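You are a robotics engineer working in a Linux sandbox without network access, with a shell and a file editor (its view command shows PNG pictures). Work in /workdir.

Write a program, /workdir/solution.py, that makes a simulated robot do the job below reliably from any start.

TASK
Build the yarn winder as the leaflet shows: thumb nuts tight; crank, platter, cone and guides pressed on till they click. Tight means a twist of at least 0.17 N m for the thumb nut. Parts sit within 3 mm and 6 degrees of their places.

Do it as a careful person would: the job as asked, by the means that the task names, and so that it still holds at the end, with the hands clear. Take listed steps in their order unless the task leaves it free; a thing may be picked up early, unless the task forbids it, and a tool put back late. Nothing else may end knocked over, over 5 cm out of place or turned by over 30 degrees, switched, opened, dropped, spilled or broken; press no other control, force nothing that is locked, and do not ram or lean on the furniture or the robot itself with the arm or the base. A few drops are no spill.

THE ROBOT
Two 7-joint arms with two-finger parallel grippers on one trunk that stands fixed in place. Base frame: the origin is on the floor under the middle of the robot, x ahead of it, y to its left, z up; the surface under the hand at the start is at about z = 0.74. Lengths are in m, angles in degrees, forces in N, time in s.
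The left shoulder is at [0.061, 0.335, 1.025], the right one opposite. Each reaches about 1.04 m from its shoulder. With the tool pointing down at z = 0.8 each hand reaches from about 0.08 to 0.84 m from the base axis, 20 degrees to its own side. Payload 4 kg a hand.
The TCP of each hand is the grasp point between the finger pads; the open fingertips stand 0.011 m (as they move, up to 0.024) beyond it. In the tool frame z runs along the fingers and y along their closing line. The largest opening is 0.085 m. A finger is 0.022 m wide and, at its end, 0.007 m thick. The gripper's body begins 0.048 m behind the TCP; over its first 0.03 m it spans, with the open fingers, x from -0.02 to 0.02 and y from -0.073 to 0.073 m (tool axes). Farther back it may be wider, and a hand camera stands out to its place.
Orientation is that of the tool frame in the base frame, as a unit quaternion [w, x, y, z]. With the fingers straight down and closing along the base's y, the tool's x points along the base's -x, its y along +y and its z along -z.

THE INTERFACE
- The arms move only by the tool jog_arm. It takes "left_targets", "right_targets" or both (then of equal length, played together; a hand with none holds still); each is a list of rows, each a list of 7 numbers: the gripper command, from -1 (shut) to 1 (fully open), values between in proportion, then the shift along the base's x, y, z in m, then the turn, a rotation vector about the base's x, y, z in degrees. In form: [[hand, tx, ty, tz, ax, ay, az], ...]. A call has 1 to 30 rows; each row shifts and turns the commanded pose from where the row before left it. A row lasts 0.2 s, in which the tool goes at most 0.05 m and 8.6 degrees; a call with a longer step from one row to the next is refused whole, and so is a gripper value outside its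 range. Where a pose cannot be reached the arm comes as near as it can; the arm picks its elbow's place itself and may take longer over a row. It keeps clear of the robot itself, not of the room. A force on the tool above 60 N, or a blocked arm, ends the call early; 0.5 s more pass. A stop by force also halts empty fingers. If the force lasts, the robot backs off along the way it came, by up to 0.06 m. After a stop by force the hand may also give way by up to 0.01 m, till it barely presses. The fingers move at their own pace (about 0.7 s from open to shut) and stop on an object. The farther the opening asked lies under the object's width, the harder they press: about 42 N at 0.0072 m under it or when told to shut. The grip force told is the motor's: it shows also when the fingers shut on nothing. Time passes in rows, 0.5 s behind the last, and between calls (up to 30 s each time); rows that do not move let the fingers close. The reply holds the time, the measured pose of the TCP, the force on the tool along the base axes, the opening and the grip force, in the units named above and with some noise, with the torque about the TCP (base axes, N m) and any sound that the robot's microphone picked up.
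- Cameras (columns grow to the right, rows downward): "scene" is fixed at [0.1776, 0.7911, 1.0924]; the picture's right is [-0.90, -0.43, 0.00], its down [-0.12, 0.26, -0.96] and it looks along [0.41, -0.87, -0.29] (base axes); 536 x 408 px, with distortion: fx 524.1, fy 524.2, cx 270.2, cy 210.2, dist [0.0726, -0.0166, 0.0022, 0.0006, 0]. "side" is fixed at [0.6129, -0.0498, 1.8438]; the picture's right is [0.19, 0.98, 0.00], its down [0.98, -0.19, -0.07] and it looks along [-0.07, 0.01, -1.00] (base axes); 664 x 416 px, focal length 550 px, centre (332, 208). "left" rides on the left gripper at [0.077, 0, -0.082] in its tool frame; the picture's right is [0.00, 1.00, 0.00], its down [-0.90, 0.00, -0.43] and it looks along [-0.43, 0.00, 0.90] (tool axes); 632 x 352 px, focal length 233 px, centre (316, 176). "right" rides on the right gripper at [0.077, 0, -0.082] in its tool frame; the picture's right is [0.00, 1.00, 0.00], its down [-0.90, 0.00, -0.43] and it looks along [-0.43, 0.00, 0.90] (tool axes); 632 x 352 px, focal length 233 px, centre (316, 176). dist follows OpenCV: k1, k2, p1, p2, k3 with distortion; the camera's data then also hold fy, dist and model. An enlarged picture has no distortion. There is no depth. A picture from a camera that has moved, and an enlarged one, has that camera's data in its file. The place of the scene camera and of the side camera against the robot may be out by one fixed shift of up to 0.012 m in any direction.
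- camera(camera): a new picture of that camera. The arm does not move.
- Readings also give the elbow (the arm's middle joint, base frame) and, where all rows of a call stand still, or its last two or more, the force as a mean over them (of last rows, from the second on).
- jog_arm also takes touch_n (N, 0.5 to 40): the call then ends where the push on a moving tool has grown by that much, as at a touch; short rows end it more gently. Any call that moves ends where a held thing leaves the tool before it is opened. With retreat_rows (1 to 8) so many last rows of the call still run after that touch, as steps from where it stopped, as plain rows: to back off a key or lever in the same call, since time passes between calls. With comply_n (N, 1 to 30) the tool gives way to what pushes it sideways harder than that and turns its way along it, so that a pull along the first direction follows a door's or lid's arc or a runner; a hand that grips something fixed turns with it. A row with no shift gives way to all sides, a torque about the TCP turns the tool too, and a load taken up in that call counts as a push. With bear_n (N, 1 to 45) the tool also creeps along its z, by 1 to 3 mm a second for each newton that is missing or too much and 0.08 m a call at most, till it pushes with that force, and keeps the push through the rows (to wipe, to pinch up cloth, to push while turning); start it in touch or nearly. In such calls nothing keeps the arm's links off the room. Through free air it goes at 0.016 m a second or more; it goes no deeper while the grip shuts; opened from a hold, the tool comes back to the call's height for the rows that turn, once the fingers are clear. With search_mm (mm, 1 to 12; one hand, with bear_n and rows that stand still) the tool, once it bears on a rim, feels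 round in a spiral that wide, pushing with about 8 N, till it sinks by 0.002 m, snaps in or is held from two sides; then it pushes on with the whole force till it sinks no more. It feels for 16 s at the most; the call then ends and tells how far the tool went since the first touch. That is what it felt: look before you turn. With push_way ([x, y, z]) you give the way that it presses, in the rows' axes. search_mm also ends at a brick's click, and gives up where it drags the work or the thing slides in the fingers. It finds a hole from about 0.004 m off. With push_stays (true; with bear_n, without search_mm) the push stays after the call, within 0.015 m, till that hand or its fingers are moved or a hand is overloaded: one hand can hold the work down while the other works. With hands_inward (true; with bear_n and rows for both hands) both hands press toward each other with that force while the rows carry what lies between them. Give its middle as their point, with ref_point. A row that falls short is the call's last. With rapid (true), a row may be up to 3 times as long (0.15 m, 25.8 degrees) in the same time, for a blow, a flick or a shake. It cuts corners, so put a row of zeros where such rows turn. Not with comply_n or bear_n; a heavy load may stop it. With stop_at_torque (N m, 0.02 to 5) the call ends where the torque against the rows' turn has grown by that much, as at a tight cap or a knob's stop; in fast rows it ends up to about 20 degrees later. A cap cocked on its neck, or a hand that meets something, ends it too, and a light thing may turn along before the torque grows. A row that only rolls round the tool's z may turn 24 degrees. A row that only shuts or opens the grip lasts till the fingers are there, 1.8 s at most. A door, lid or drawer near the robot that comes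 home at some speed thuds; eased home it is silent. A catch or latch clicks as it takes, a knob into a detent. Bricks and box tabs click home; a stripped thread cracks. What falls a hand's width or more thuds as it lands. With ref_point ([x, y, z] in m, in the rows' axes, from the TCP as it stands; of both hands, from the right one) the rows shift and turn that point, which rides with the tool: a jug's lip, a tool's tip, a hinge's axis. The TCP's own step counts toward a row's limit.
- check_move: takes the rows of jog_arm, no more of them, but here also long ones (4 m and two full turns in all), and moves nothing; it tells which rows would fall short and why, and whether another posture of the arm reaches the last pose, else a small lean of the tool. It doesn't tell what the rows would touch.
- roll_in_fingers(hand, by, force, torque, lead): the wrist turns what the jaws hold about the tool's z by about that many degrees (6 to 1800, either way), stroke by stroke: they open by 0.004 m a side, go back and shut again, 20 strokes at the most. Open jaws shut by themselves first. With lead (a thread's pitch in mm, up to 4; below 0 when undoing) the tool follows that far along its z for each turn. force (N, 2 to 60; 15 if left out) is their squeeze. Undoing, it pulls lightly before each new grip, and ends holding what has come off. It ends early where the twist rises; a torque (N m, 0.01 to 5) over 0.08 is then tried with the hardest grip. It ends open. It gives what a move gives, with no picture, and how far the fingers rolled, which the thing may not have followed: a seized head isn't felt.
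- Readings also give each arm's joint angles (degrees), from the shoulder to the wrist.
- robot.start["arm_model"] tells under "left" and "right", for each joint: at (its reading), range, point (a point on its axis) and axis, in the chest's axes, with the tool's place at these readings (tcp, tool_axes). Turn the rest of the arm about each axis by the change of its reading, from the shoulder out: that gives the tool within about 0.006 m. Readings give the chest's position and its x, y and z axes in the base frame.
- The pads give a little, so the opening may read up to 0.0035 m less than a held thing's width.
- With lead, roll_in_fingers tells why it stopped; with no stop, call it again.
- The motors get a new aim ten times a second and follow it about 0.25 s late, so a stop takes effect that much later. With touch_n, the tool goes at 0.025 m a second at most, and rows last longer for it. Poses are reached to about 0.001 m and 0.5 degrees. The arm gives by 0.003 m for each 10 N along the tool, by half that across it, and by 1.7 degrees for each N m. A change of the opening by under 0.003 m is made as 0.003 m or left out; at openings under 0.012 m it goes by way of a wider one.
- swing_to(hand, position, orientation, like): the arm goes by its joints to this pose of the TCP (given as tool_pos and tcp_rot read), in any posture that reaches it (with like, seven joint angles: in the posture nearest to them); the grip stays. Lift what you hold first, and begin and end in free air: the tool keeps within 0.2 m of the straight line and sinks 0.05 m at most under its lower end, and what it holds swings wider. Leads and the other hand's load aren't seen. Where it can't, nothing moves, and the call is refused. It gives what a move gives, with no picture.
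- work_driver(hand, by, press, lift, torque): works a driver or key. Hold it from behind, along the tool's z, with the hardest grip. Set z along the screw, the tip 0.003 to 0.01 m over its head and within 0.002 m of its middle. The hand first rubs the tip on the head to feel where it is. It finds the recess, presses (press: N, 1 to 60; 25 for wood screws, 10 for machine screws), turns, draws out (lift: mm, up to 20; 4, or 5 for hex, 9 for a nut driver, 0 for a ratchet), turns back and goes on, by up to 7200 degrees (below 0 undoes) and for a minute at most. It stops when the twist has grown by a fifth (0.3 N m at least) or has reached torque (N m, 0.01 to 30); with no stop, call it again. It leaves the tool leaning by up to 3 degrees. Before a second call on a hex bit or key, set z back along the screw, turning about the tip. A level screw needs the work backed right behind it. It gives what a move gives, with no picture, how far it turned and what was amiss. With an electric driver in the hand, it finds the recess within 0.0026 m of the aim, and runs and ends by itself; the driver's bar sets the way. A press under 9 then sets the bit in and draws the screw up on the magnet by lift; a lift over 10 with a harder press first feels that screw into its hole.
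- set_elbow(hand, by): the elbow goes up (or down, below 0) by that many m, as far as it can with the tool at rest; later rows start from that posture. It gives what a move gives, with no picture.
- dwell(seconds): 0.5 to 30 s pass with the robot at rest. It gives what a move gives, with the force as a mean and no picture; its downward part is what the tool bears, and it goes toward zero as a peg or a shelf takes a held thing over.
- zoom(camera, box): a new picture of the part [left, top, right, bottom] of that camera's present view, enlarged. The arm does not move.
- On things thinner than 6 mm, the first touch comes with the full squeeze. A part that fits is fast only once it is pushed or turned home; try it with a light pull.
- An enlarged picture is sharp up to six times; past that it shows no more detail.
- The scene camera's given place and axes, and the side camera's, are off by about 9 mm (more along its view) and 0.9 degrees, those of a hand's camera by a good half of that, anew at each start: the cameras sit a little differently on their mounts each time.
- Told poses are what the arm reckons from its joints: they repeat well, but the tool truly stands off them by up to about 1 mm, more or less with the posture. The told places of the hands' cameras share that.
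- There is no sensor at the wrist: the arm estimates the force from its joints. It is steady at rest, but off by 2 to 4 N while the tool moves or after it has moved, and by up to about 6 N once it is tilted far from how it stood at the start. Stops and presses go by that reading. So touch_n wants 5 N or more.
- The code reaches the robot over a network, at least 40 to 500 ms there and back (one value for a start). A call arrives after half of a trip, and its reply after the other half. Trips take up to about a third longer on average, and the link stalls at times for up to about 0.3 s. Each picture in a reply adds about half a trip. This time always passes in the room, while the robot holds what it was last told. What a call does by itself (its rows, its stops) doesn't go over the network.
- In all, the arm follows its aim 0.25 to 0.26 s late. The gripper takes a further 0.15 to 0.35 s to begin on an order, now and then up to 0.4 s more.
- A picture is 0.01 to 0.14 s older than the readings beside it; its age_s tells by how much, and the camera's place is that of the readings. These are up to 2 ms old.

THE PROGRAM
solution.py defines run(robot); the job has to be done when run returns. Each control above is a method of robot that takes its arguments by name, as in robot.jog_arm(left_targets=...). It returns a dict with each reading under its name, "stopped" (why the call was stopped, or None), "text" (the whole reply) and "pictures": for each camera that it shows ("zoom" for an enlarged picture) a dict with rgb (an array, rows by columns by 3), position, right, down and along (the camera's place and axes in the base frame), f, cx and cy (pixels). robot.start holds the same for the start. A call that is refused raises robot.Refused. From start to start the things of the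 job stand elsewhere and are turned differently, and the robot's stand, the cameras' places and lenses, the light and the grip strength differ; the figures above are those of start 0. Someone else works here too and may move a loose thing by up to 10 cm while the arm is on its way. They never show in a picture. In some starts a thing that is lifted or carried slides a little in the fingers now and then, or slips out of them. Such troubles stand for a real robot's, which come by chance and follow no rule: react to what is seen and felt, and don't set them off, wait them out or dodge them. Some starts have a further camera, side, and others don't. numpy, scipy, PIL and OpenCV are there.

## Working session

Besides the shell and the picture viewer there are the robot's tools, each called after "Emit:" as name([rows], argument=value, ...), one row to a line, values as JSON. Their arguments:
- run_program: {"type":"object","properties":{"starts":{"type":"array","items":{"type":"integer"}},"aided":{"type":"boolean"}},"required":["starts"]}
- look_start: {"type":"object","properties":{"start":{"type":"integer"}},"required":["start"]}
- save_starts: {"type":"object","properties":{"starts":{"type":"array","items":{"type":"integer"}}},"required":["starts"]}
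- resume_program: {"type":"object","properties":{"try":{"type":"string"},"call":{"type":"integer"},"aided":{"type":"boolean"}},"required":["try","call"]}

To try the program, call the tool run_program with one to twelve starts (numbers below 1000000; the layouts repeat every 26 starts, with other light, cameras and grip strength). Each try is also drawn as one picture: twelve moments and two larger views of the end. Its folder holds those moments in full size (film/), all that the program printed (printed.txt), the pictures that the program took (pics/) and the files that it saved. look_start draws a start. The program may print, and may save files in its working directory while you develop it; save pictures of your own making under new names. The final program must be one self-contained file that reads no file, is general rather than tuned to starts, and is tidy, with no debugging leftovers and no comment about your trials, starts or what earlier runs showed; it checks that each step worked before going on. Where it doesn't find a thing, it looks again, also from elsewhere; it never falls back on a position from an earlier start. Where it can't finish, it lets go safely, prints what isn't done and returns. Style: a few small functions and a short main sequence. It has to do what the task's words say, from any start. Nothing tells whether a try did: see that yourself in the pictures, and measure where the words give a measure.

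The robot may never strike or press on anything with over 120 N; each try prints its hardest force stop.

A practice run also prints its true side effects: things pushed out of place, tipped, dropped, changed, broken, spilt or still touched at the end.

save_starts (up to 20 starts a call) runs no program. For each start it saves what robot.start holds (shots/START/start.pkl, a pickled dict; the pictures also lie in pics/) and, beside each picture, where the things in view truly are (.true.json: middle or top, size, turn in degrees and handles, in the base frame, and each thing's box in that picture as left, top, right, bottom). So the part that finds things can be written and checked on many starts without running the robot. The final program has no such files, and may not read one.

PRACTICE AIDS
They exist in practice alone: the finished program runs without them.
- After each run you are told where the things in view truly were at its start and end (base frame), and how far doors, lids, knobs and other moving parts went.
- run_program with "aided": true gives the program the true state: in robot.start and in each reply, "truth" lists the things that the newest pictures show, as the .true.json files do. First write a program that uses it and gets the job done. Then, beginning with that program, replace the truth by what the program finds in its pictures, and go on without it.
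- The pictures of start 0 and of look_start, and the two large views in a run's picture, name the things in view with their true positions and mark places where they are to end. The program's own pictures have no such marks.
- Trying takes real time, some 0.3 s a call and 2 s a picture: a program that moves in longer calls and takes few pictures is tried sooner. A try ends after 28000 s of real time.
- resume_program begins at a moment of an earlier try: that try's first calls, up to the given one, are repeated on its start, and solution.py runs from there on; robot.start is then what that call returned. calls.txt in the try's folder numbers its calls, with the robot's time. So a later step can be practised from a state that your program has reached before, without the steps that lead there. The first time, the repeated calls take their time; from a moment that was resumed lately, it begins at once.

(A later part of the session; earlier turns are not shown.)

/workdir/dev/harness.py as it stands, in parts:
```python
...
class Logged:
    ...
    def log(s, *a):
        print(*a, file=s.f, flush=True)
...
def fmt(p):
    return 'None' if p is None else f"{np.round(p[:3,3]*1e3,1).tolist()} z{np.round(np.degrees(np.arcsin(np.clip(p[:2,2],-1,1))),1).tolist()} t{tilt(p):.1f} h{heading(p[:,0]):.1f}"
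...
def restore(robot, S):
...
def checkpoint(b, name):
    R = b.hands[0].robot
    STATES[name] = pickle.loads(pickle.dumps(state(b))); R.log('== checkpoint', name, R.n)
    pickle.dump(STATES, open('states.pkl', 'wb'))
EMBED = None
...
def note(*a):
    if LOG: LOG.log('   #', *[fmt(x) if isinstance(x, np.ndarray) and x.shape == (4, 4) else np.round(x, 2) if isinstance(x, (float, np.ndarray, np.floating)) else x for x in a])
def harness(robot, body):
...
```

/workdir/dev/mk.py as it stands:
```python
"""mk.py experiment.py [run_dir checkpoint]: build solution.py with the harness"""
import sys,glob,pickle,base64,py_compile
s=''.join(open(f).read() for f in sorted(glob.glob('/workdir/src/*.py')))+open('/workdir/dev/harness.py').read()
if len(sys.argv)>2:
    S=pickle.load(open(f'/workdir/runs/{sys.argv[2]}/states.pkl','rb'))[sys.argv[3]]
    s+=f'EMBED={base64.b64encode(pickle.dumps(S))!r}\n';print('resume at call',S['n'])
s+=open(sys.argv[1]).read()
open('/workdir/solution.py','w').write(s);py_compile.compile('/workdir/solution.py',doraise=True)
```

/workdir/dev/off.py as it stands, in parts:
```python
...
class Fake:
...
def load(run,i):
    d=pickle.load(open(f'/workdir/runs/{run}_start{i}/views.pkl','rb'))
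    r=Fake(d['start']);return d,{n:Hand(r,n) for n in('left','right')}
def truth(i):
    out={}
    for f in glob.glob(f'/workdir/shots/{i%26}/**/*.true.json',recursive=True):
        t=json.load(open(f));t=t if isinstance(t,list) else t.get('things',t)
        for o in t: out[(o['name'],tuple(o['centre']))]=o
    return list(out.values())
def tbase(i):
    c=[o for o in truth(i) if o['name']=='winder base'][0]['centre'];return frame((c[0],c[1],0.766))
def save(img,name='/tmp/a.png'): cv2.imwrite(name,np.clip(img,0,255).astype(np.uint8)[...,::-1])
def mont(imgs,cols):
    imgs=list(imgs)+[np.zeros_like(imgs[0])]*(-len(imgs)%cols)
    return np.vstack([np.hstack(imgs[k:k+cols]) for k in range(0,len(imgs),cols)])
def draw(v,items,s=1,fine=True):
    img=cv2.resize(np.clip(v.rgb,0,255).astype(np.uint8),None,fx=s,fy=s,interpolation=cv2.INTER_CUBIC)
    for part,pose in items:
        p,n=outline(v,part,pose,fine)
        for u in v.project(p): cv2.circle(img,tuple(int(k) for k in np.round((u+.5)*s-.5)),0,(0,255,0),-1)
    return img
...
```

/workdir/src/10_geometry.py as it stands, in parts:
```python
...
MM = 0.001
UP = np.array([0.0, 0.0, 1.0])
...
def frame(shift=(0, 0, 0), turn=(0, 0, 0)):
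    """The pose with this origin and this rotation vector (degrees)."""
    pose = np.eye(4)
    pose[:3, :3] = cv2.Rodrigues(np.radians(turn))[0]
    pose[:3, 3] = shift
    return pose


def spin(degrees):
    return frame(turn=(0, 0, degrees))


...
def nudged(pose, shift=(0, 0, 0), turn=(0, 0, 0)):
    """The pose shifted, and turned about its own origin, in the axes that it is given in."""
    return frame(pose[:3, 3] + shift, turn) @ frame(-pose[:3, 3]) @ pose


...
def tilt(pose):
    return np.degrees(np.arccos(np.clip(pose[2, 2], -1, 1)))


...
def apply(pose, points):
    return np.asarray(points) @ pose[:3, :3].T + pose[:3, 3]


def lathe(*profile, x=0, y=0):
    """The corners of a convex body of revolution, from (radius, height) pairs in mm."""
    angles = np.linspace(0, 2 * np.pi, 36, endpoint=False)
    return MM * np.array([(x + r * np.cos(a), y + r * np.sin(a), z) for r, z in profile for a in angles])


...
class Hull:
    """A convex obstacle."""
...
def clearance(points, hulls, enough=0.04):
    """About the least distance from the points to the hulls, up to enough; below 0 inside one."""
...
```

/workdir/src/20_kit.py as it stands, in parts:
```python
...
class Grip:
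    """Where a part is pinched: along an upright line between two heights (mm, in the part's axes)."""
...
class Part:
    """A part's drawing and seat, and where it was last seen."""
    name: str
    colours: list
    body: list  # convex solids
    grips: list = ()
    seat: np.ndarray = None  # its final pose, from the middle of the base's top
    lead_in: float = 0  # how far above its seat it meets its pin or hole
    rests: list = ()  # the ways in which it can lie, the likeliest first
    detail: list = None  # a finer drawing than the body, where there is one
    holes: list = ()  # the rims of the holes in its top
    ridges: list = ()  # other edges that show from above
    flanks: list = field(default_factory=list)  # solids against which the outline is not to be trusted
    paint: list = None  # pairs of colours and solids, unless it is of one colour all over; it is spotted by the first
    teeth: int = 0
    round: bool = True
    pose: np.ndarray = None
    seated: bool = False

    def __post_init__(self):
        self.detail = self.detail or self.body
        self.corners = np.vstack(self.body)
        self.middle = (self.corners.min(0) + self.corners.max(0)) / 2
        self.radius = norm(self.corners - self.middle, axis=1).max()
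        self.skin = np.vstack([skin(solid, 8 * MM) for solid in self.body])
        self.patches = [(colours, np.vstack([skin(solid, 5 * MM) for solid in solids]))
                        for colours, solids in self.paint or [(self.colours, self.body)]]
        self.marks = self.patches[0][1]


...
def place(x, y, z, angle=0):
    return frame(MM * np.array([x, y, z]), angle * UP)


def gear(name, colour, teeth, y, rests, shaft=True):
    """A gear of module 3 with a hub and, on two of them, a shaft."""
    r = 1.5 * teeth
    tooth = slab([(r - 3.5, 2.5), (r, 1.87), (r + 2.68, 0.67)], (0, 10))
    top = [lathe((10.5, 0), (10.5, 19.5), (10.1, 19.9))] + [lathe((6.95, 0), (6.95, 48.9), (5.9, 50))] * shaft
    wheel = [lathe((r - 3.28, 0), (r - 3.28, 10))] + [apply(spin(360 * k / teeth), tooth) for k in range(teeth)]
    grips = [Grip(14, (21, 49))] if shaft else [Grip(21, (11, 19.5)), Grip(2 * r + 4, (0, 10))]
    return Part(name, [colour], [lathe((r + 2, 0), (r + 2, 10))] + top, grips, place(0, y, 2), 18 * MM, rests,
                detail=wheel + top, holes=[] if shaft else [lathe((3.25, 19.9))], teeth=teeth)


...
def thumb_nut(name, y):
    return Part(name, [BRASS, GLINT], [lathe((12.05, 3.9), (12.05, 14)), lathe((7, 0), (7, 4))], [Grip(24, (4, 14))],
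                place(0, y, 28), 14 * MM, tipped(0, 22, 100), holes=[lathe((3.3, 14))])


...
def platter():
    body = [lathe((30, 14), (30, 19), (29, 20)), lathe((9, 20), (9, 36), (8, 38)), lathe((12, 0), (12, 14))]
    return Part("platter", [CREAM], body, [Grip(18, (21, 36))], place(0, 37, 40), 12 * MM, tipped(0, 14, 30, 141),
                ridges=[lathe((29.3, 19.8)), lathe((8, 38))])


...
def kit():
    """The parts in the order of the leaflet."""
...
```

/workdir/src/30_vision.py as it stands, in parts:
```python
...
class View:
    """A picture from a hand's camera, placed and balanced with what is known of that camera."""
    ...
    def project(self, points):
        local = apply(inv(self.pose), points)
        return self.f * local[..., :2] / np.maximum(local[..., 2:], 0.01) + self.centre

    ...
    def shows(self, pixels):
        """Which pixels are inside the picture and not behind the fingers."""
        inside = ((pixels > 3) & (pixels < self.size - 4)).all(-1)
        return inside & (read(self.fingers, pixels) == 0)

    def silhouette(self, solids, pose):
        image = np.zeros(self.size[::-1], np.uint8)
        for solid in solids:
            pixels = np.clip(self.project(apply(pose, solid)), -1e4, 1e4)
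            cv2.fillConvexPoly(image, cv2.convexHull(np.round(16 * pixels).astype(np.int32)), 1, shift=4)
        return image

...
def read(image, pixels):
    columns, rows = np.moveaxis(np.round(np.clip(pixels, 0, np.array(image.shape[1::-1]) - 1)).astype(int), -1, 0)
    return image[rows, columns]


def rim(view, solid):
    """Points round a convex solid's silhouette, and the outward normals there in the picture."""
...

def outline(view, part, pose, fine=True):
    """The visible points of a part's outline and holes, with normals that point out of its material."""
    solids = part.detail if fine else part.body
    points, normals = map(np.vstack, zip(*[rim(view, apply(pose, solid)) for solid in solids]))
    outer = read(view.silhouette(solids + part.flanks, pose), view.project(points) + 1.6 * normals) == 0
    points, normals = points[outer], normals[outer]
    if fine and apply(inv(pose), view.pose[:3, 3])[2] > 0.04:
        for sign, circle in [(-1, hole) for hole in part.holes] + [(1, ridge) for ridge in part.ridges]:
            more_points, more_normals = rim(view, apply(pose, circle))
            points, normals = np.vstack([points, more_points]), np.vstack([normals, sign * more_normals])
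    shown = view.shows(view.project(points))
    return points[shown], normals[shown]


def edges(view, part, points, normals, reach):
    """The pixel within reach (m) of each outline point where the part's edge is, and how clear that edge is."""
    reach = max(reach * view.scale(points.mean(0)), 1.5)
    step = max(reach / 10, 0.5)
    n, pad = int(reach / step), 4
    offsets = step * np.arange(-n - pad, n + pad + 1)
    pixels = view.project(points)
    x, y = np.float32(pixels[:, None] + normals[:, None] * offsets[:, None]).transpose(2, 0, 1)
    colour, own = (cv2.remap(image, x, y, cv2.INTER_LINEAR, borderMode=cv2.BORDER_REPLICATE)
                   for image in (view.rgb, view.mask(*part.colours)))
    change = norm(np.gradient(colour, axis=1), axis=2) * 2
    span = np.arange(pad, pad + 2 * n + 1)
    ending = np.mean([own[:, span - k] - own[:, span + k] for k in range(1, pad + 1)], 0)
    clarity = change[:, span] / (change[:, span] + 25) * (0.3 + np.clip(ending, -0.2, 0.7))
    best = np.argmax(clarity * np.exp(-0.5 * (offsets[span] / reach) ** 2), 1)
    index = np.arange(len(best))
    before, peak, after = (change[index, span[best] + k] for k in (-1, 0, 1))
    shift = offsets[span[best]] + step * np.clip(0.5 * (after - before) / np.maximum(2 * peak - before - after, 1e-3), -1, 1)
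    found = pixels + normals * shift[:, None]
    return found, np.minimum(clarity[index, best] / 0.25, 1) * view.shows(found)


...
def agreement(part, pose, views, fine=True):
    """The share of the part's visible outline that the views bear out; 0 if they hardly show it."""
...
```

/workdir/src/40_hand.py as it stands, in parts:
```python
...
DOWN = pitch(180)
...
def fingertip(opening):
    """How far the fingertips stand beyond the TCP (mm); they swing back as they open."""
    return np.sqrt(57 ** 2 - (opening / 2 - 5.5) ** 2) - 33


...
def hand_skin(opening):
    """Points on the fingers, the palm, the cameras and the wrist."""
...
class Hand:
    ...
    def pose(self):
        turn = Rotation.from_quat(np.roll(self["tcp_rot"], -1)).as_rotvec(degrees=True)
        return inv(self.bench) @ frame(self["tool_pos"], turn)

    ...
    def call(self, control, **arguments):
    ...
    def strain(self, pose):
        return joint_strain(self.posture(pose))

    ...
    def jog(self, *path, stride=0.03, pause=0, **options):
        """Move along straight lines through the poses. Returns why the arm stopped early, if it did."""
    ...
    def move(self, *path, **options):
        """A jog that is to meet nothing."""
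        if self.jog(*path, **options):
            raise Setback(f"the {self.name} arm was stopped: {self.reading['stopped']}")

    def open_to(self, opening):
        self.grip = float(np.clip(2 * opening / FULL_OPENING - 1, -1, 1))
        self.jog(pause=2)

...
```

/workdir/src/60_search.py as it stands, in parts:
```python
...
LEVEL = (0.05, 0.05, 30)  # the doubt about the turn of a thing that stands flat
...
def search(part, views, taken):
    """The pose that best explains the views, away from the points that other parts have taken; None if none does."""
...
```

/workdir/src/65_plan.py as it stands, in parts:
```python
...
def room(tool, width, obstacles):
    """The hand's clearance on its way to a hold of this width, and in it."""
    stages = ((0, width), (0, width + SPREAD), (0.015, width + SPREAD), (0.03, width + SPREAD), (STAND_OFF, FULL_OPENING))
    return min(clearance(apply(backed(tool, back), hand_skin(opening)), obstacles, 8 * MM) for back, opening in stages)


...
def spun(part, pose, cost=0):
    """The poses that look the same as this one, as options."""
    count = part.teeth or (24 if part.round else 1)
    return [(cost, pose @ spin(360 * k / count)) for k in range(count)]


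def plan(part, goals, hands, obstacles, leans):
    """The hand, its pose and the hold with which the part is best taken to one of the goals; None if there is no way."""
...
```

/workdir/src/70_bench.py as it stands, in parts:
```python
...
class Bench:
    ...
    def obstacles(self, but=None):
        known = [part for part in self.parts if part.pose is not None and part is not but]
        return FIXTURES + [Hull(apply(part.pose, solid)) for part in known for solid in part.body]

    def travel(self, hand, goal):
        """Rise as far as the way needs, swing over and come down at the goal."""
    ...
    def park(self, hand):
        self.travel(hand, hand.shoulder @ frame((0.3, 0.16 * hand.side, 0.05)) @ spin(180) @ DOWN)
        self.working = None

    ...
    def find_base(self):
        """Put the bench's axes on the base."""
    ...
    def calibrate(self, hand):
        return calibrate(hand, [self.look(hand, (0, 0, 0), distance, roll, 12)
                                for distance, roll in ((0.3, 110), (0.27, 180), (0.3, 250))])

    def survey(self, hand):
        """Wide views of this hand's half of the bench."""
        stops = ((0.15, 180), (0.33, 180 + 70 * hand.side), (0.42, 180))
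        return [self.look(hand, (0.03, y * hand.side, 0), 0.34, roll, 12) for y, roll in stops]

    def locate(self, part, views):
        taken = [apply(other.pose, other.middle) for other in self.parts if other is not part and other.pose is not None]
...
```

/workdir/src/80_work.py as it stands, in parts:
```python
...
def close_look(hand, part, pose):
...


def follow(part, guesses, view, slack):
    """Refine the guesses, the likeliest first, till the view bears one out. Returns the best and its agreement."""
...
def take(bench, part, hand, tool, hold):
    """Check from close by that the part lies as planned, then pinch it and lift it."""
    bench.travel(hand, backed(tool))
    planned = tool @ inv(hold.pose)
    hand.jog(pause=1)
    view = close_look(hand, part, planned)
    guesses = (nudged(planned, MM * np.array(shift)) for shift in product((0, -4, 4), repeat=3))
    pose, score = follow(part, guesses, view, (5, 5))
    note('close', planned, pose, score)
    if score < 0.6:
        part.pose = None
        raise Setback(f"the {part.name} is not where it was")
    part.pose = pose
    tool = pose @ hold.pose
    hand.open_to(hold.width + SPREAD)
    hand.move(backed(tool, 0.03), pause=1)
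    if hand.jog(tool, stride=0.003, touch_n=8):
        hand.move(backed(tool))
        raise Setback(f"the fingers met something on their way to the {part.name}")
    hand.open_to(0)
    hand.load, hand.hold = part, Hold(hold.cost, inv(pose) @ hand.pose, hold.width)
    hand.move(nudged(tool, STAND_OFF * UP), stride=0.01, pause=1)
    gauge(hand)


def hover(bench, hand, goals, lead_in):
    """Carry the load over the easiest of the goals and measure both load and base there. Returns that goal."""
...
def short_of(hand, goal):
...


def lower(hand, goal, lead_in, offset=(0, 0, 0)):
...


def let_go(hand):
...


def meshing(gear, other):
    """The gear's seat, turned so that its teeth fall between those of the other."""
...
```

```bash
cd /workdir && for i in 1 5 3; do grep -E "zoom|camera" runs/010_start$i/log.txt | tail -9 | awk '{printf $1" "}'; echo; done; python3 - <<'E'
import pickle,cv2,numpy as np
ims=[]
for i,ns in ((1,None),(5,None),(3,None)):
    P=pickle.load(open(f'/workdir/runs/010_start{i}/pics.pkl','rb'));k=sorted(P)
    ims+=[P[n]['rgb'][...,::-1] for n in (k[-2:] if i!=3 else [k[-10],k[-9],k[-6],k[-1]])]
cv2.imwrite('/tmp/a.png',np.vstack([np.hstack(ims[k:k+2]) for k in range(0,8,2)]))
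E
```

```text
107 110 116 119 120 123 127 131 137 
109 112 118 121 122 125 129 132 138 
135 138 139 142 144 146 148 150 154 
```

View /tmp/a.png

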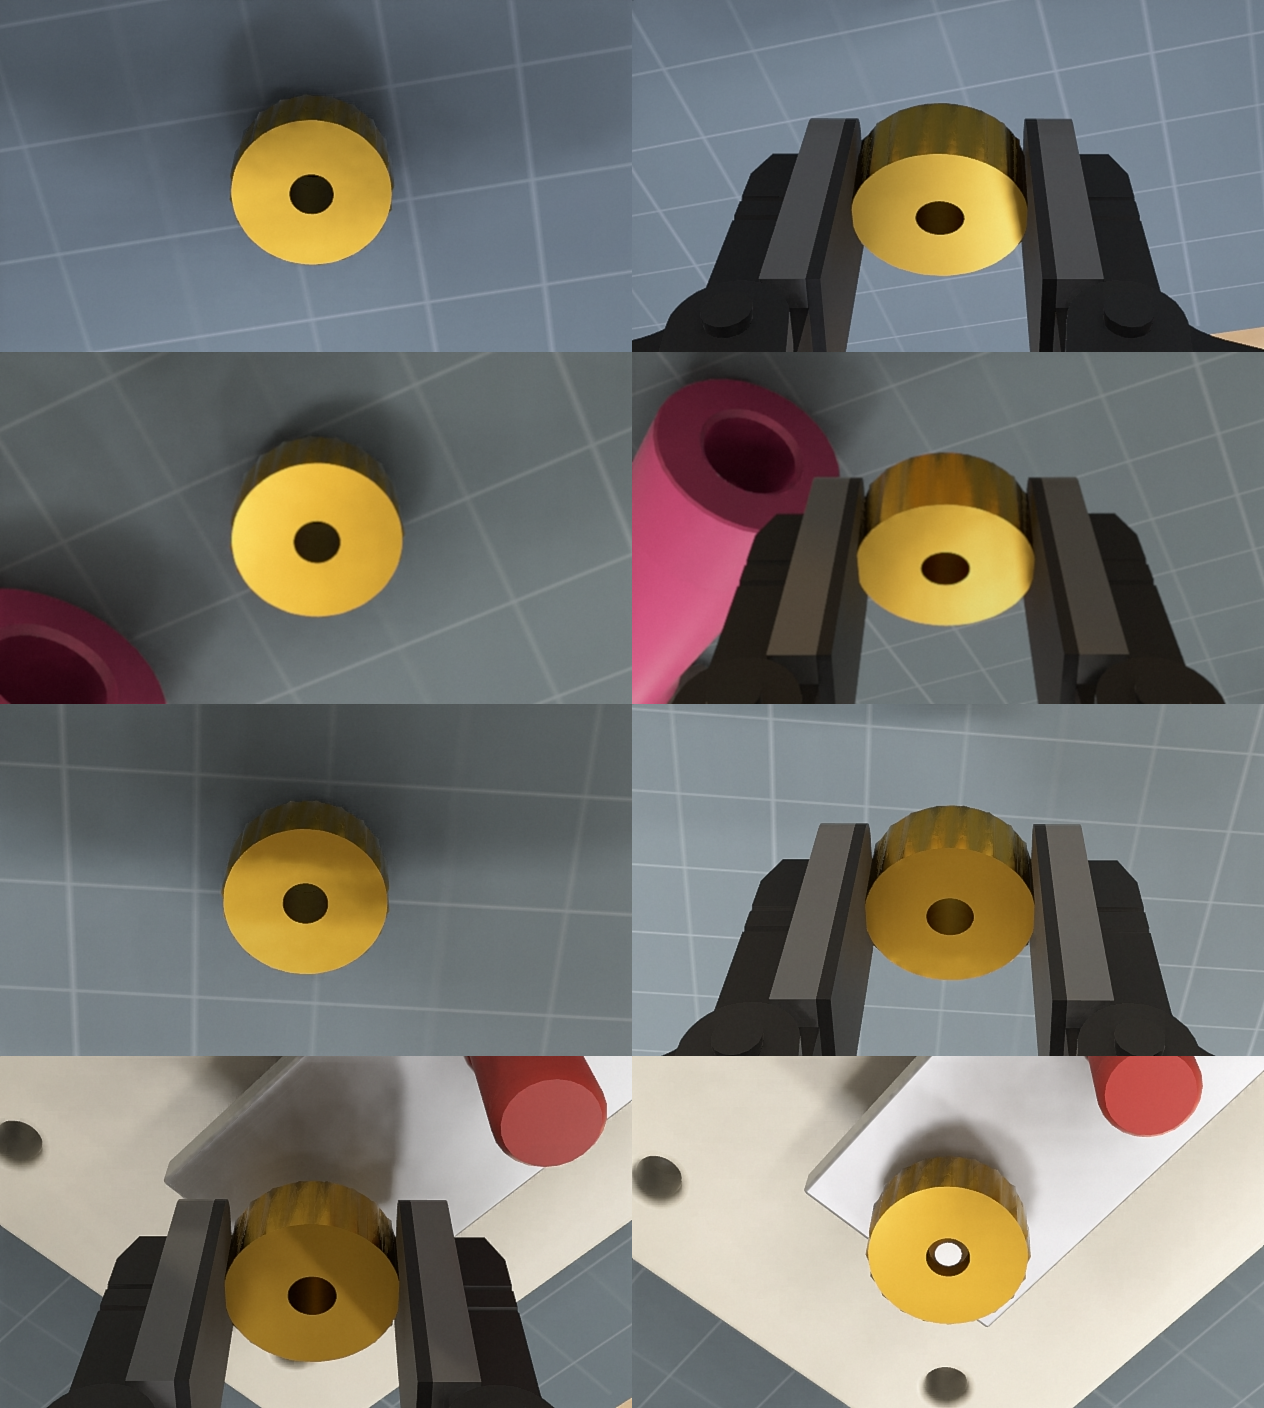

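```bash
cd /workdir && cat >> dev/off.py <<'E'
exec(open('/workdir/dev/harness.py').read())
def logged(run):
    """states and pictures of a run; view(n) uses the calibration of the next checkpoint"""
    S=pickle.load(open(f'/workdir/runs/{run}/states.pkl','rb'));P=pickle.load(open(f'/workdir/runs/{run}/pics.pkl','rb'))
    L={int(l.split()[0]):l for l in open(f'/workdir/runs/{run}/log.txt') if l[0].isdigit()}
    def view(n):
        st=min([s for s in S.values() if s['n']>=n],key=lambda s:s['n']);b=restore(Fake(None),st)
        h=b.hands[L[n].split()[2]=='r'];m=n
        while ' g' not in L[m] or '->' not in L[m]: m-=1
        import re;o=float(re.search(r' o([\d.]+) g',L[m]).group(1))
        return View(P[n],h,o)
    return S,P,view
K={p.name:p for p in kit()}
E
cat > /tmp/t.py <<'E'
exec(open('/workdir/dev/off.py').read())
ims=[]
for run,n,h in (('010_start1',107,-164.5),('010_start5',109,-149.3)):
    S,P,view=logged(run);v=view(n);part=K['large gear'];g=place(0,-60,2,h)
    p,s=follow(part,[g],v,(3,LEVEL));print(fmt(p),s,agreement(part,g,[v]))
    ims+=[draw(v,[(part,g)],2)[:,250:1000],draw(v,[(part,p)],2)[:,250:1000]]
save(mont(ims,2))
E
python3 /tmp/t.py
```

```text
[-2.0, -60.6, -1.2] z[-0.0, 0.0] t0.0 h-164.5 0.72827286 0.8407375
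[-2.1, -60.5, -2.2] z[-0.0, -0.0] t0.0 h-149.3 0.6876791 0.50050026
```

View /tmp/a.png

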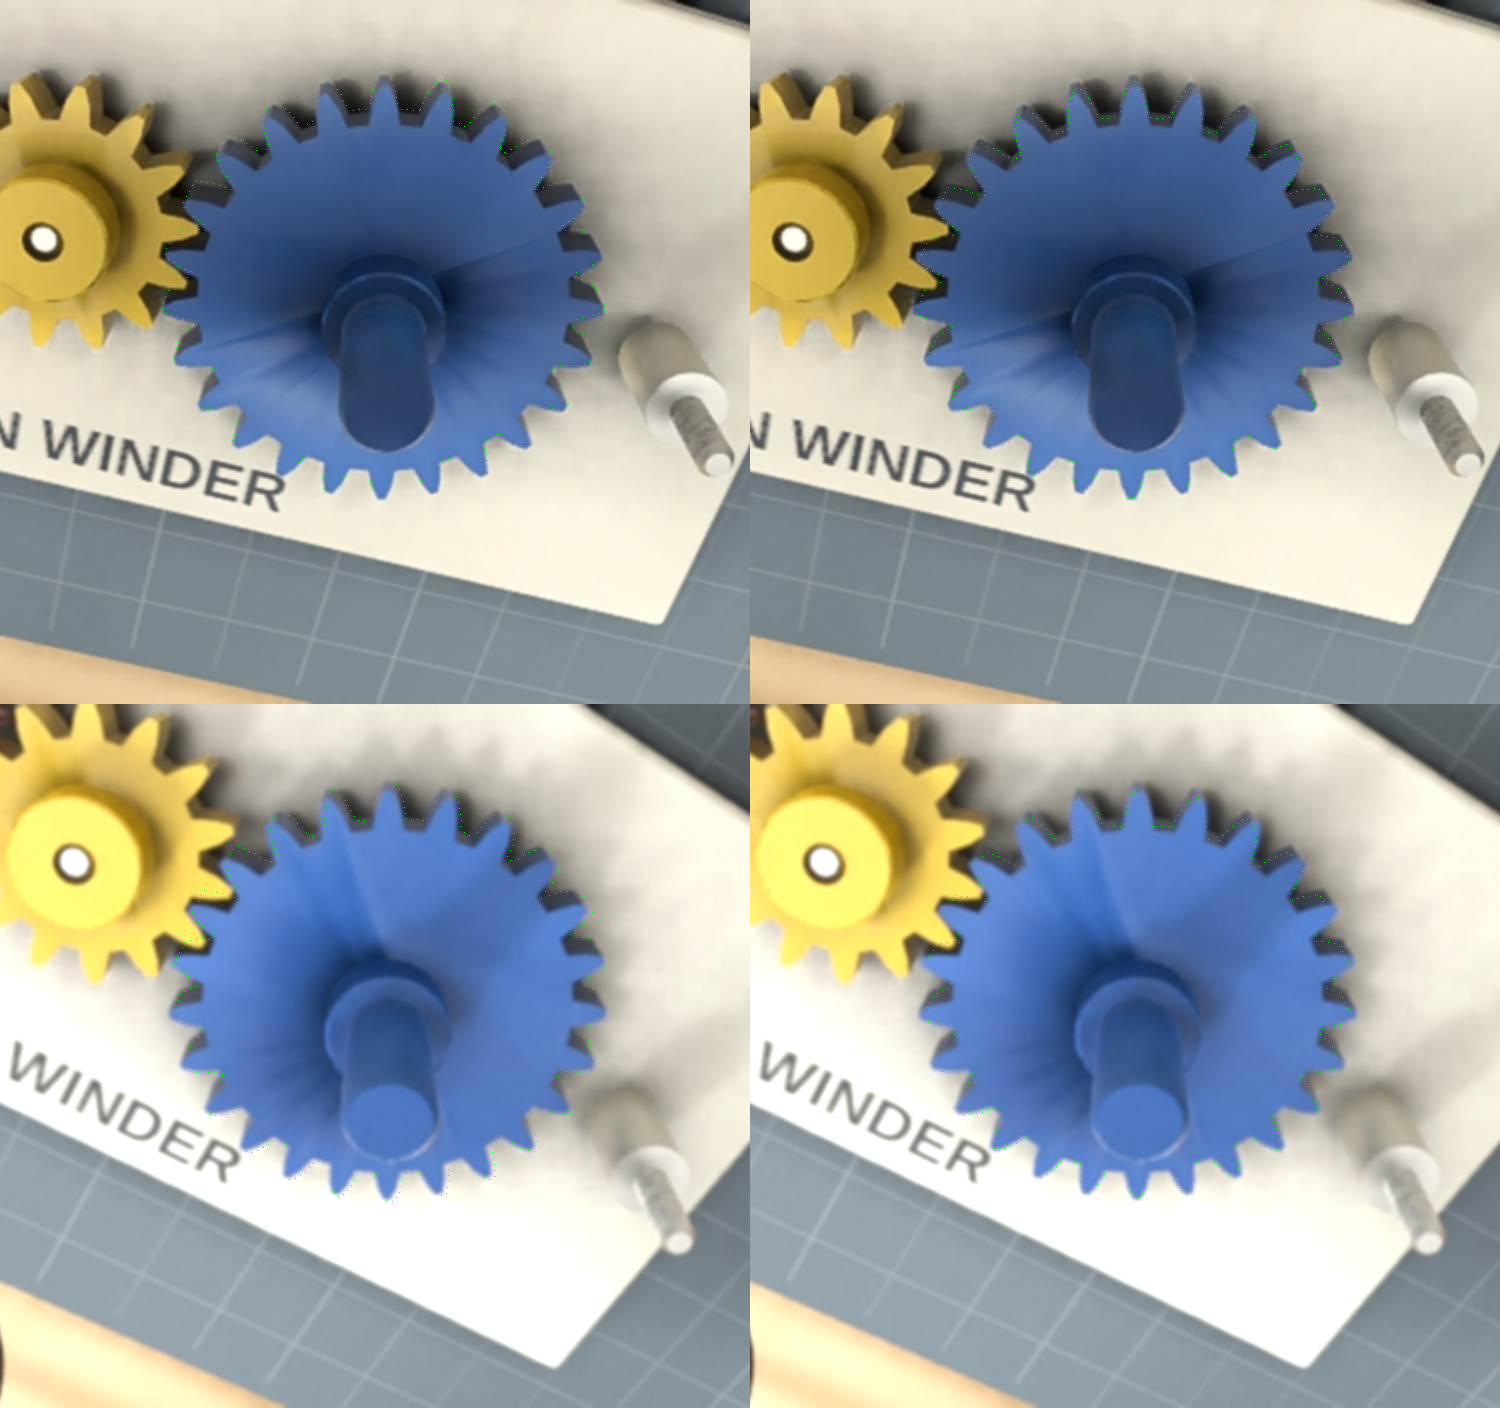

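```bash
cd /workdir && python3 - <<'E'
p='src/30_vision.py';s=open(p).read()
a=s.index('def outline(');b=s.index('def edges(')
s=s[:a]+'''def contour(view, pose, solids, others):
    """The points of the solids' common outline that the others don't cover, with their normals."""
    points, normals = map(np.vstack, zip(*[rim(view, apply(pose, solid)) for solid in solids]))
    outer = read(view.silhouette(solids + others, pose), view.project(points) + 1.6 * normals) == 0
    return points[outer], normals[outer]


def outline(view, part, pose, fine=True):
    """The visible points of a part's outline, top faces and holes, with normals that point out of its material."""
    found = [contour(view, pose, part.detail if fine else part.body, part.flanks)]
    if fine and apply(inv(pose), view.pose[:3, 3])[2] > 0.04:
        for face in part.faces:
            found.append(contour(view, pose, face, [solid for solid in part.body if solid[:, 2].max() > face[0][0, 2] + MM]))
        found += [(points, -normals) for points, normals in (rim(view, apply(pose, hole)) for hole in part.holes)]
    points, normals = map(np.vstack, zip(*found))
    shown = view.shows(view.project(points))
    return points[shown], normals[shown]


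'''+s[b:]
open(p,'w').write(s)
p='src/20_kit.py';s=open(p).read()
s=s.replace("    ridges: list = ()  # other edges that show from above\n","    faces: list = ()  # flat tops whose edges show from above, each in convex pieces\n")
s=s.replace("ridges=[lathe((29.3, 19.8)), lathe((8, 38))])","faces=[[lathe((29.3, 19.8))], [lathe((8, 38))]])")
s=s.replace("""detail=wheel + top, holes=[] if shaft else [lathe((3.25, 19.9))], teeth=teeth)""","""detail=wheel + top, faces=[[solid[solid[:, 2] > 0] for solid in wheel]],
                holes=[] if shaft else [lathe((3.25, 19.9))], teeth=teeth)""")
s=s.replace("holes=[lathe((3.3, 14))])","faces=[[lathe((12, 14))]], holes=[lathe((3.3, 14))])")
s=s.replace("[lathe((12.05, 3.9), (12.05, 14)), lathe((7, 0), (7, 4))], [Grip(24, (4, 14))]","[lathe((12.2, 4), (12.2, 14)), lathe((7, 0), (7, 4))], [Grip(24.5, (4, 14))]")
open(p,'w').write(s)
E
cat > /tmp/t.py <<'E'
exec(open('/workdir/dev/off.py').read())
ims=[]
for run,n,h in (('010_start1',107,-164.5),('010_start5',109,-149.3)):
    S,P,view=logged(run);v=view(n);part=K['large gear'];g=place(0,-60,2,h)
    for sl in (LEVEL,5):
        p,s=follow(part,[g],v,(3,sl));print(fmt(p),s)
for run,n,g in (('010_start1',131,place(15.2,263.6,-14.9)),('010_start5',132,place(134.2,-249.6,-16))):
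    S,P,view=logged(run);v=view(n);part=K['left thumb nut']
    for sl in (LEVEL,5):
        p,s=follow(part,[g],v,(5,sl));print(fmt(p),s)
S,P,view=logged('010_start3');part=K['left thumb nut']
print(sorted(P)[-12:])
for n,g in ((129,place(51.5,311.7,-15.8)),(154,place(0,78,28))):
    for sl in (LEVEL,5):
        p,s=follow(part,[g],view(n),(5,sl));print(fmt(p),s)
E
python3 /tmp/t.py
```

```text
[-0.7, -60.2, 1.4] z[-0.0, -0.0] t0.0 h-164.5 0.9299694
[-0.6, -60.1, 1.6] z[-0.3, -0.1] t0.3 h-164.5 0.9343348
[-0.3, -59.4, 1.3] z[-0.0, 0.0] t0.0 h-149.3 0.8931877
[-0.3, -59.4, 1.3] z[-0.3, 0.3] t0.4 h-149.2 0.8932588
[15.0, 263.8, -15.6] z[0.0, -0.0] t0.0 h1.2 0.8856993
[13.7, 264.1, -17.2] z[2.5, -0.4] t2.5 h0.1 0.8861914
[135.2, -248.6, -15.8] z[0.0, -0.0] t0.0 h0.9 0.8732475
[133.4, -248.0, -17.8] z[3.7, -0.7] t3.7 h1.9 0.87716544
[122, 126, 129, 135, 138, 139, 142, 144, 146, 148, 150, 154]
[51.5, 312.5, -16.5] z[0.0, -0.0] t0.0 h-1.6 0.8873865
[50.6, 312.5, -17.4] z[1.7, 0.3] t1.8 h3.2 0.90336037
[0.3, 77.8, 28.3] z[0.0, -0.0] t0.0 h-4.6 0.8814016
[-0.0, 78.1, 27.8] z[0.8, -0.7] t1.0 h-3.6 0.8844042
```

```bash
cd /workdir && cat > /tmp/t.py <<'E'
exec(open('/workdir/dev/off.py').read())
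for i in range(26):
    T=truth(i);B=tbase(i);s=f'{i:2d} base {B[0,3]:.3f} {B[1,3]:+.3f} |'
    for o in T:
        c=(np.array(o['centre'])-B[:3,3])*1e3
        if o['name'] in('large gear','idler gear','small gear','gear plate','thumb nut','yarn guide','platter') and o['tilt']>2: s+=f" {o['name'][:7]} t{o['tilt']} ({c[0]:.0f},{c[1]:.0f});"
    for o in T:
        c=(np.array(o['centre'])-B[:3,3])*1e3
        if o['name'] in('crank','winding cone'): s+=f" {o['name'][-5:]} t{o['tilt']} y{o['yaw']:.0f} ({c[0]:.0f},{c[1]:.0f});"
    print(s)
E
python3 /tmp/t.py
```

```text
 0 base 0.588 -0.040 | idler g t14 (205,304); platter t29 (-134,23); crank t90 y-105 (-78,-343);  cone t93 y-159 (132,-189);
 1 base 0.588 -0.090 | crank t90 y-174 (-26,-299);  cone t93 y67 (127,-180);
 2 base 0.588 +0.110 | crank t70 y100 (-128,-273);  cone t93 y66 (150,-209);
 3 base 0.588 +0.060 | crank t90 y126 (-43,-371);  cone t93 y-173 (100,-183);
 4 base 0.638 -0.040 | large g t16 (-122,-265); crank t90 y-108 (3,-367);  cone t93 y98 (143,-187);
 5 base 0.588 +0.010 | idler g t14 (39,452); crank t90 y-11 (-40,-312);  cone t93 y126 (112,-166);
 6 base 0.588 +0.010 | large g t14 (-126,-217); thumb n t22 (28,441); crank t90 y-71 (-64,-380);  cone t93 y75 (107,-186);
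 7 base 0.638 +0.010 | idler g t15 (203,291); crank t90 y-96 (-37,-408);  cone t93 y128 (139,-216);
 8 base 0.638 +0.060 | idler g t13 (123,453); small g t19 (-134,203); crank t90 y-4 (-81,-413);  cone t93 y92 (133,-190);
 9 base 0.638 +0.110 | crank t90 y141 (-106,-7);  cone t93 y71 (138,-174);
10 base 0.588 +0.060 | crank t90 y43 (-63,-388);  cone t93 y-31 (54,-207);
11 base 0.638 +0.060 | thumb n t23 (139,439); crank t90 y-159 (-85,-334);  cone t0 y-90 (95,-215);
12 base 0.588 -0.090 | crank t90 y148 (-47,-395);  cone t0 y-90 (95,-215);
13 base 0.588 -0.040 | crank t90 y108 (-66,-335);  cone t93 y-32 (68,-200);
14 base 0.588 +0.010 | large g t14 (-40,-440); crank t90 y63 (-16,-222);  cone t0 y-90 (95,-215);
15 base 0.588 -0.040 | large g t16 (-122,-87); idler g t14 (85,450); crank t111 y-56 (-137,-310);  cone t93 y57 (116,-199);
16 base 0.638 +0.060 | large g t15 (-123,-248); crank t90 y150 (-20,-407);  cone t93 y-92 (74,-191);
17 base 0.588 +0.060 | large g t13 (-127,-169); idler g t25 (191,313); platter t22 (-133,216); crank t90 y154 (-17,-421);  cone t93 y174 (64,-215);
18 base 0.638 +0.010 | idler g t16 (14,446); small g t24 (-130,232); crank t90 y82 (-3,-402);  cone t93 y155 (111,-158);
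19 base 0.588 +0.060 | small g t21 (-132,248); crank t90 y11 (-108,-230);  cone t93 y131 (58,-196);
20 base 0.588 -0.040 | large g t14 (-126,-202); thumb n t19 (73,443); thumb n t23 (47,-440); crank t90 y-1 (-18,-210);  cone t0 y-90 (95,-215);Traceback (most recent call last):
  File "/tmp/t.py", line 3, in <module>
    T=truth(i);B=tbase(i);s=f'{i:2d} base {B[0,3]:.3f} {B[1,3]:+.3f} |'
                 ~~~~~^^^
  File "<string>", line 19, in tbase
IndexError: list index out of range
```

```bash
cd /workdir && python3 - <<'E'
p='src/80_work.py';s=open(p).read()
s=s.replace("    pose, score = follow(part, guesses, view, (5, 5))\n    note('close'","    pose, score = follow(part, guesses, view, (5, LEVEL if tilt(planned) < 1 else 5))\n    note('close'")
s+='''

def over(hand, point, opening, obstacles):
    """The upright pose, with the fingertips at this point, that leaves the hand the most ease and room."""
    poses = [frame(point + fingertip(opening) * MM * UP) @ spin(angle) @ DOWN for angle in range(0, 360, 15)]
    return min(poses, key=lambda pose: hand.strain(pose) - clearance(apply(pose, hand_skin(opening)), obstacles, 0.02) / 0.01)
'''
open(p,'w').write(s)
E
cat > dev/e3.py <<'E'
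def body(b):
    if not EMBED:
        b.park(b.hands[1]);b.find_base();V=[]
        for h in b.hands:
            V+=b.calibrate(h)+b.survey(h)
        for p in b.parts: b.locate(p,V);note(p.name,p.pose)
        checkpoint(b,'surveyed')
    for part in b.parts:
        if part.seated: continue
        if part.teeth and part is not b.parts[0]: part.seat=meshing(part,b.parts[0])
        goals=spun(part,part.seat)
        if part.name=='crank': goals=[(abs(a)/200,part.seat@spin(a)) for a in range(-165,181,15)]
        hand,tool,hold=plan(part,goals,b.hands,b.obstacles(part),[0] if 'nut' in part.name else range(-90,91,10) if part.round else range(0,91,10))
        note(part.name,hand.name,'lean',tilt(hold.pose@DOWN),hold.pose)
        take(b,part,hand,tool,hold)
        click=b.parts.index(part)>5
        lead=part.lead_in+0.012*(click and 'guide' not in part.name)
        goal=hover(b,hand,goals,lead)
        checkpoint(b,'hover '+part.name)
        lower(hand,goal,lead)
        if click and not hand.reading['stopped']:
            hand.jog(nudged(hand.pose,-0.02*UP),stride=0.0015,touch_n=8);note('short',short_of(hand,goal)/MM)
        if short_of(hand,goal)>2*MM and 'nut' not in part.name and not click:
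            hand.jog(pause=5,bear_n=10,search_mm=4,push_way=[0,0,-1]); note('short',short_of(hand,goal)/MM)
        close_look(hand,part,goal)
        if 'nut' in part.name:
            for k in range(8):
                if hand.call('roll_in_fingers',hand=hand.name,by=1800,lead=1,torque=0.25): break
        now=hand.pose@inv(hand.hold.pose) if click else goal
        let_go(hand)
        v=close_look(hand,part,now)
        part.pose,sc=follow(part,[now],v,(3,LEVEL if not click else 5)); note('placed',part.pose,sc); part.seated=True
        if click:
            checkpoint(b,'loose '+part.name)
            top=part.corners[norm(part.corners[:,:2],axis=1)<0.02][:,2].max()
            point=np.append(part.seat[:2,3],now[2,3]+top)
            tool=over(hand,point,0,b.obstacles(part)+([Hull(apply(part.pose,part.body[2]))] if part.name=='crank' else []))
            hand.open_to(0)
            b.travel(hand,nudged(tool,0.04*UP)); hand.move(nudged(tool,0.008*UP),stride=0.01,pause=1)
            hand.jog(nudged(tool,-0.015*UP),stride=0.0015,touch_n=5)
            note('top',hand.pose[2,3]/MM-fingertip(0),top/MM)
            for f in (10,16,22,28,34,40,45):
                hand.jog(pause=8,bear_n=f)
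            hand.move(nudged(tool,0.008*UP),stride=0.005,pause=1)
            hand.jog(nudged(tool,-0.02*UP),stride=0.001,touch_n=5)
            note('top',hand.pose[2,3]/MM-fingertip(0),top/MM)
            hand.move(nudged(tool,0.04*UP)); hand.open_to(85)
            v=close_look(hand,part,now)
            part.pose,sc=follow(part,[nudged(part.pose,-k*MM*UP) for k in (2,5,0,8)],v,(3,LEVEL)); note('pressed',part.pose,sc)
            if part.name=='platter': b.parts[8].seat=place(0,37,part.pose[2,3]/MM+20)
        checkpoint(b,'placed '+part.name)
def run(robot): harness(robot,body)
E
python3 dev/mk.py dev/e3.py
```

```text
(no output)
```

Emit:
run_program(starts=[1,3,12])

```text
start 1: the program ran to its end; ended at 510 s after 161 calls; force stops 0; side effects: none; picture: runs/011_start1/film.png
truly, at the start (base frame, m): large gear middle [0.498, -0.298, 0.775], turned 48.0 degrees; idler gear middle [0.725, 0.109, 0.76], turned 112.0 degrees; small gear middle [0.507, 0.109, 0.775], turned -102.0 degrees; gear plate middle [0.723, -0.098, 0.765], turned -90.0 degrees; thumb nut middle [0.603, 0.174, 0.757], turned 166.0 degrees; yarn guide middle [0.683, 0.285, 0.803], turned -90.0 degrees; thumb nut middle [0.644, -0.42, 0.757], turned -155.0 degrees; yarn guide middle [0.683, -0.465, 0.803], turned -90.0 degrees; crank middle [0.562, -0.389, 0.761], turned -174.0 degrees; platter middle [0.458, 0.008, 0.759], turned 156.0 degrees; winding cone middle [0.715, -0.27, 0.768], turned 67.0 degrees; winder base middle [0.588, -0.09, 0.779], turned -90.0 degrees; yarn winder board middle [0.623, -0.09, 0.753], turned -90.0 degrees
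truly, at the end (base frame, m): large gear middle [0.588, -0.15, 0.793], turned 60.0 degrees; idler gear middle [0.588, -0.093, 0.778], turned 90.0 degrees; small gear middle [0.588, -0.053, 0.793], turned -121.0 degrees; gear plate middle [0.588, -0.108, 0.792], turned -90.0 degrees; thumb nut middle [0.588, -0.012, 0.802], turned 132.0 degrees; yarn guide middle [0.683, 0.285, 0.803], turned -90.0 degrees; thumb nut middle [0.644, -0.42, 0.757], turned -155.0 degrees; yarn guide middle [0.683, -0.465, 0.803], turned -90.0 degrees; crank middle [0.562, -0.389, 0.761], turned -174.0 degrees; platter middle [0.458, 0.008, 0.759], turned 156.0 degrees; winding cone middle [0.709, -0.268, 0.767], turned 149.0 degrees; pink tray middle [0.558, -0.645, 0.751], turned 0.0 degrees; yarn winder board middle [0.623, -0.09, 0.753], turned -90.0 degrees; winder base middle [0.588, -0.09, 0.779], turned -90.0 degrees; yarn winder leaflet middle [0.87, -0.09, 0.873], turned -90.0 degrees
FAILED Setback('the right arm was stopped: stopped in row 7 (right hand): the held thing left the tool; the commanded pose is now the measured one')

start 3: the program ran to its end; ended at 699 s after 180 calls; force stops 0; side effects: none; picture: runs/011_start3/film.png
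truly, at the start (base frame, m): large gear middle [0.476, -0.159, 0.775], turned -151.0 degrees; idler gear middle [0.755, 0.371, 0.76], turned -121.0 degrees; small gear middle [0.486, 0.038, 0.775], turned -171.0 degrees; gear plate middle [0.723, 0.052, 0.765], turned -90.0 degrees; thumb nut middle [0.639, 0.372, 0.757], turned 59.0 degrees; yarn guide middle [0.683, 0.435, 0.803], turned -90.0 degrees; thumb nut middle [0.62, -0.307, 0.757], turned 25.0 degrees; yarn guide middle [0.683, -0.315, 0.803], turned -90.0 degrees; crank middle [0.545, -0.311, 0.761], turned 126.0 degrees; platter middle [0.46, 0.207, 0.759], turned -9.0 degrees; winding cone middle [0.688, -0.123, 0.768], turned -173.0 degrees; pink tray middle [0.558, -0.495, 0.751], turned 0.0 degrees; winder base middle [0.588, 0.06, 0.779], turned -90.0 degrees; yarn winder board middle [0.623, 0.06, 0.753], turned -90.0 degrees; yarn winder leaflet middle [0.872, 0.087, 0.873], turned -90.0 degrees
truly, at the end (base frame, m): large gear middle [0.589, 0.0, 0.793], turned -135.0 degrees; idler gear middle [0.588, 0.057, 0.778], turned -167.0 degrees; small gear middle [0.588, 0.097, 0.793], turned 180.0 degrees; gear plate middle [0.589, 0.041, 0.792], turned -90.0 degrees; thumb nut middle [0.588, 0.138, 0.802], turned -5.0 degrees; yarn guide middle [0.683, 0.435, 0.803], turned -90.0 degrees; thumb nut middle [0.588, -0.054, 0.802], turned 12.0 degrees; yarn guide middle [0.683, -0.315, 0.803], turned -90.0 degrees; crank middle [0.545, -0.311, 0.761], turned 126.0 degrees; platter middle [0.46, 0.207, 0.759], turned -9.0 degrees; winding cone middle [0.687, -0.115, 0.767], turned 103.0 degrees; pink tray middle [0.558, -0.495, 0.751], turned 0.0 degrees; winder base middle [0.588, 0.06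, 0.779], turned -90.0 degrees; yarn winder board middle [0.623, 0.06, 0.753], turned -90.0 degrees
FAILED Setback('the fingers met something on their way to the crank')

start 12: the program ran to its end; ended at 167 s after 76 calls; force stops 0; side effects: none; picture: runs/011_start12/film.png
truly, at the start (base frame, m): large gear middle [0.523, -0.371, 0.775], turned -65.0 degrees; idler gear middle [0.665, 0.338, 0.76], turned 146.0 degrees; small gear middle [0.482, 0.271, 0.775], turned -170.0 degrees; gear plate middle [0.723, -0.098, 0.765], turned -90.0 degrees; thumb nut middle [0.593, 0.338, 0.757], turned -62.0 degrees; yarn guide middle [0.683, 0.285, 0.803], turned -90.0 degrees; thumb nut middle [0.615, -0.513, 0.757], turned 172.0 degrees; yarn guide middle [0.683, -0.465, 0.803], turned -90.0 degrees; crank middle [0.541, -0.485, 0.761], turned 148.0 degrees; platter middle [0.458, 0.087, 0.759], turned 101.0 degrees; winding cone middle [0.683, -0.305, 0.795], turned -90.0 degrees; winder base middle [0.588, -0.09, 0.779], turned -90.0 degrees; pink tray middle [0.558, -0.645, 0.751], turned 0.0 degrees; yarn winder board middle [0.623, -0.09, 0.753], turned -90.0 degrees
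truly, at the end (base frame, m): large gear middle [0.523, -0.371, 0.775], turned -65.0 degrees; idler gear middle [0.588, -0.093, 0.778], turned 115.0 degrees; small gear middle [0.565, 0.155, 0.775], turned -160.0 degrees; gear plate middle [0.723, -0.098, 0.765], turned -90.0 degrees; thumb nut middle [0.593, 0.338, 0.757], turned -62.0 degrees; yarn guide middle [0.683, 0.285, 0.803], turned -90.0 degrees; thumb nut middle [0.615, -0.513, 0.757], turned 172.0 degrees; yarn guide middle [0.683, -0.465, 0.803], turned -90.0 degrees; crank middle [0.541, -0.485, 0.761], turned 148.0 degrees; platter middle [0.458, 0.087, 0.759], turned 101.0 degrees; winding cone middle [0.683, -0.305, 0.795], turned -90.0 degrees; winder base middle [0.588, -0.09, 0.779], turned -90.0 degrees; yarn winder board middle [0.623, -0.09, 0.753], turned -90.0 degrees; yarn winder leaflet middle [0.879, -0.08, 0.873], turned -89.0 degrees; pink tray middle [0.558, -0.645, 0.751], turned 0.0 degrees
FAILED Setback('the left arm was stopped: stopped (left hand): the held thing left the tool; the commanded pose is now the measured one')
```

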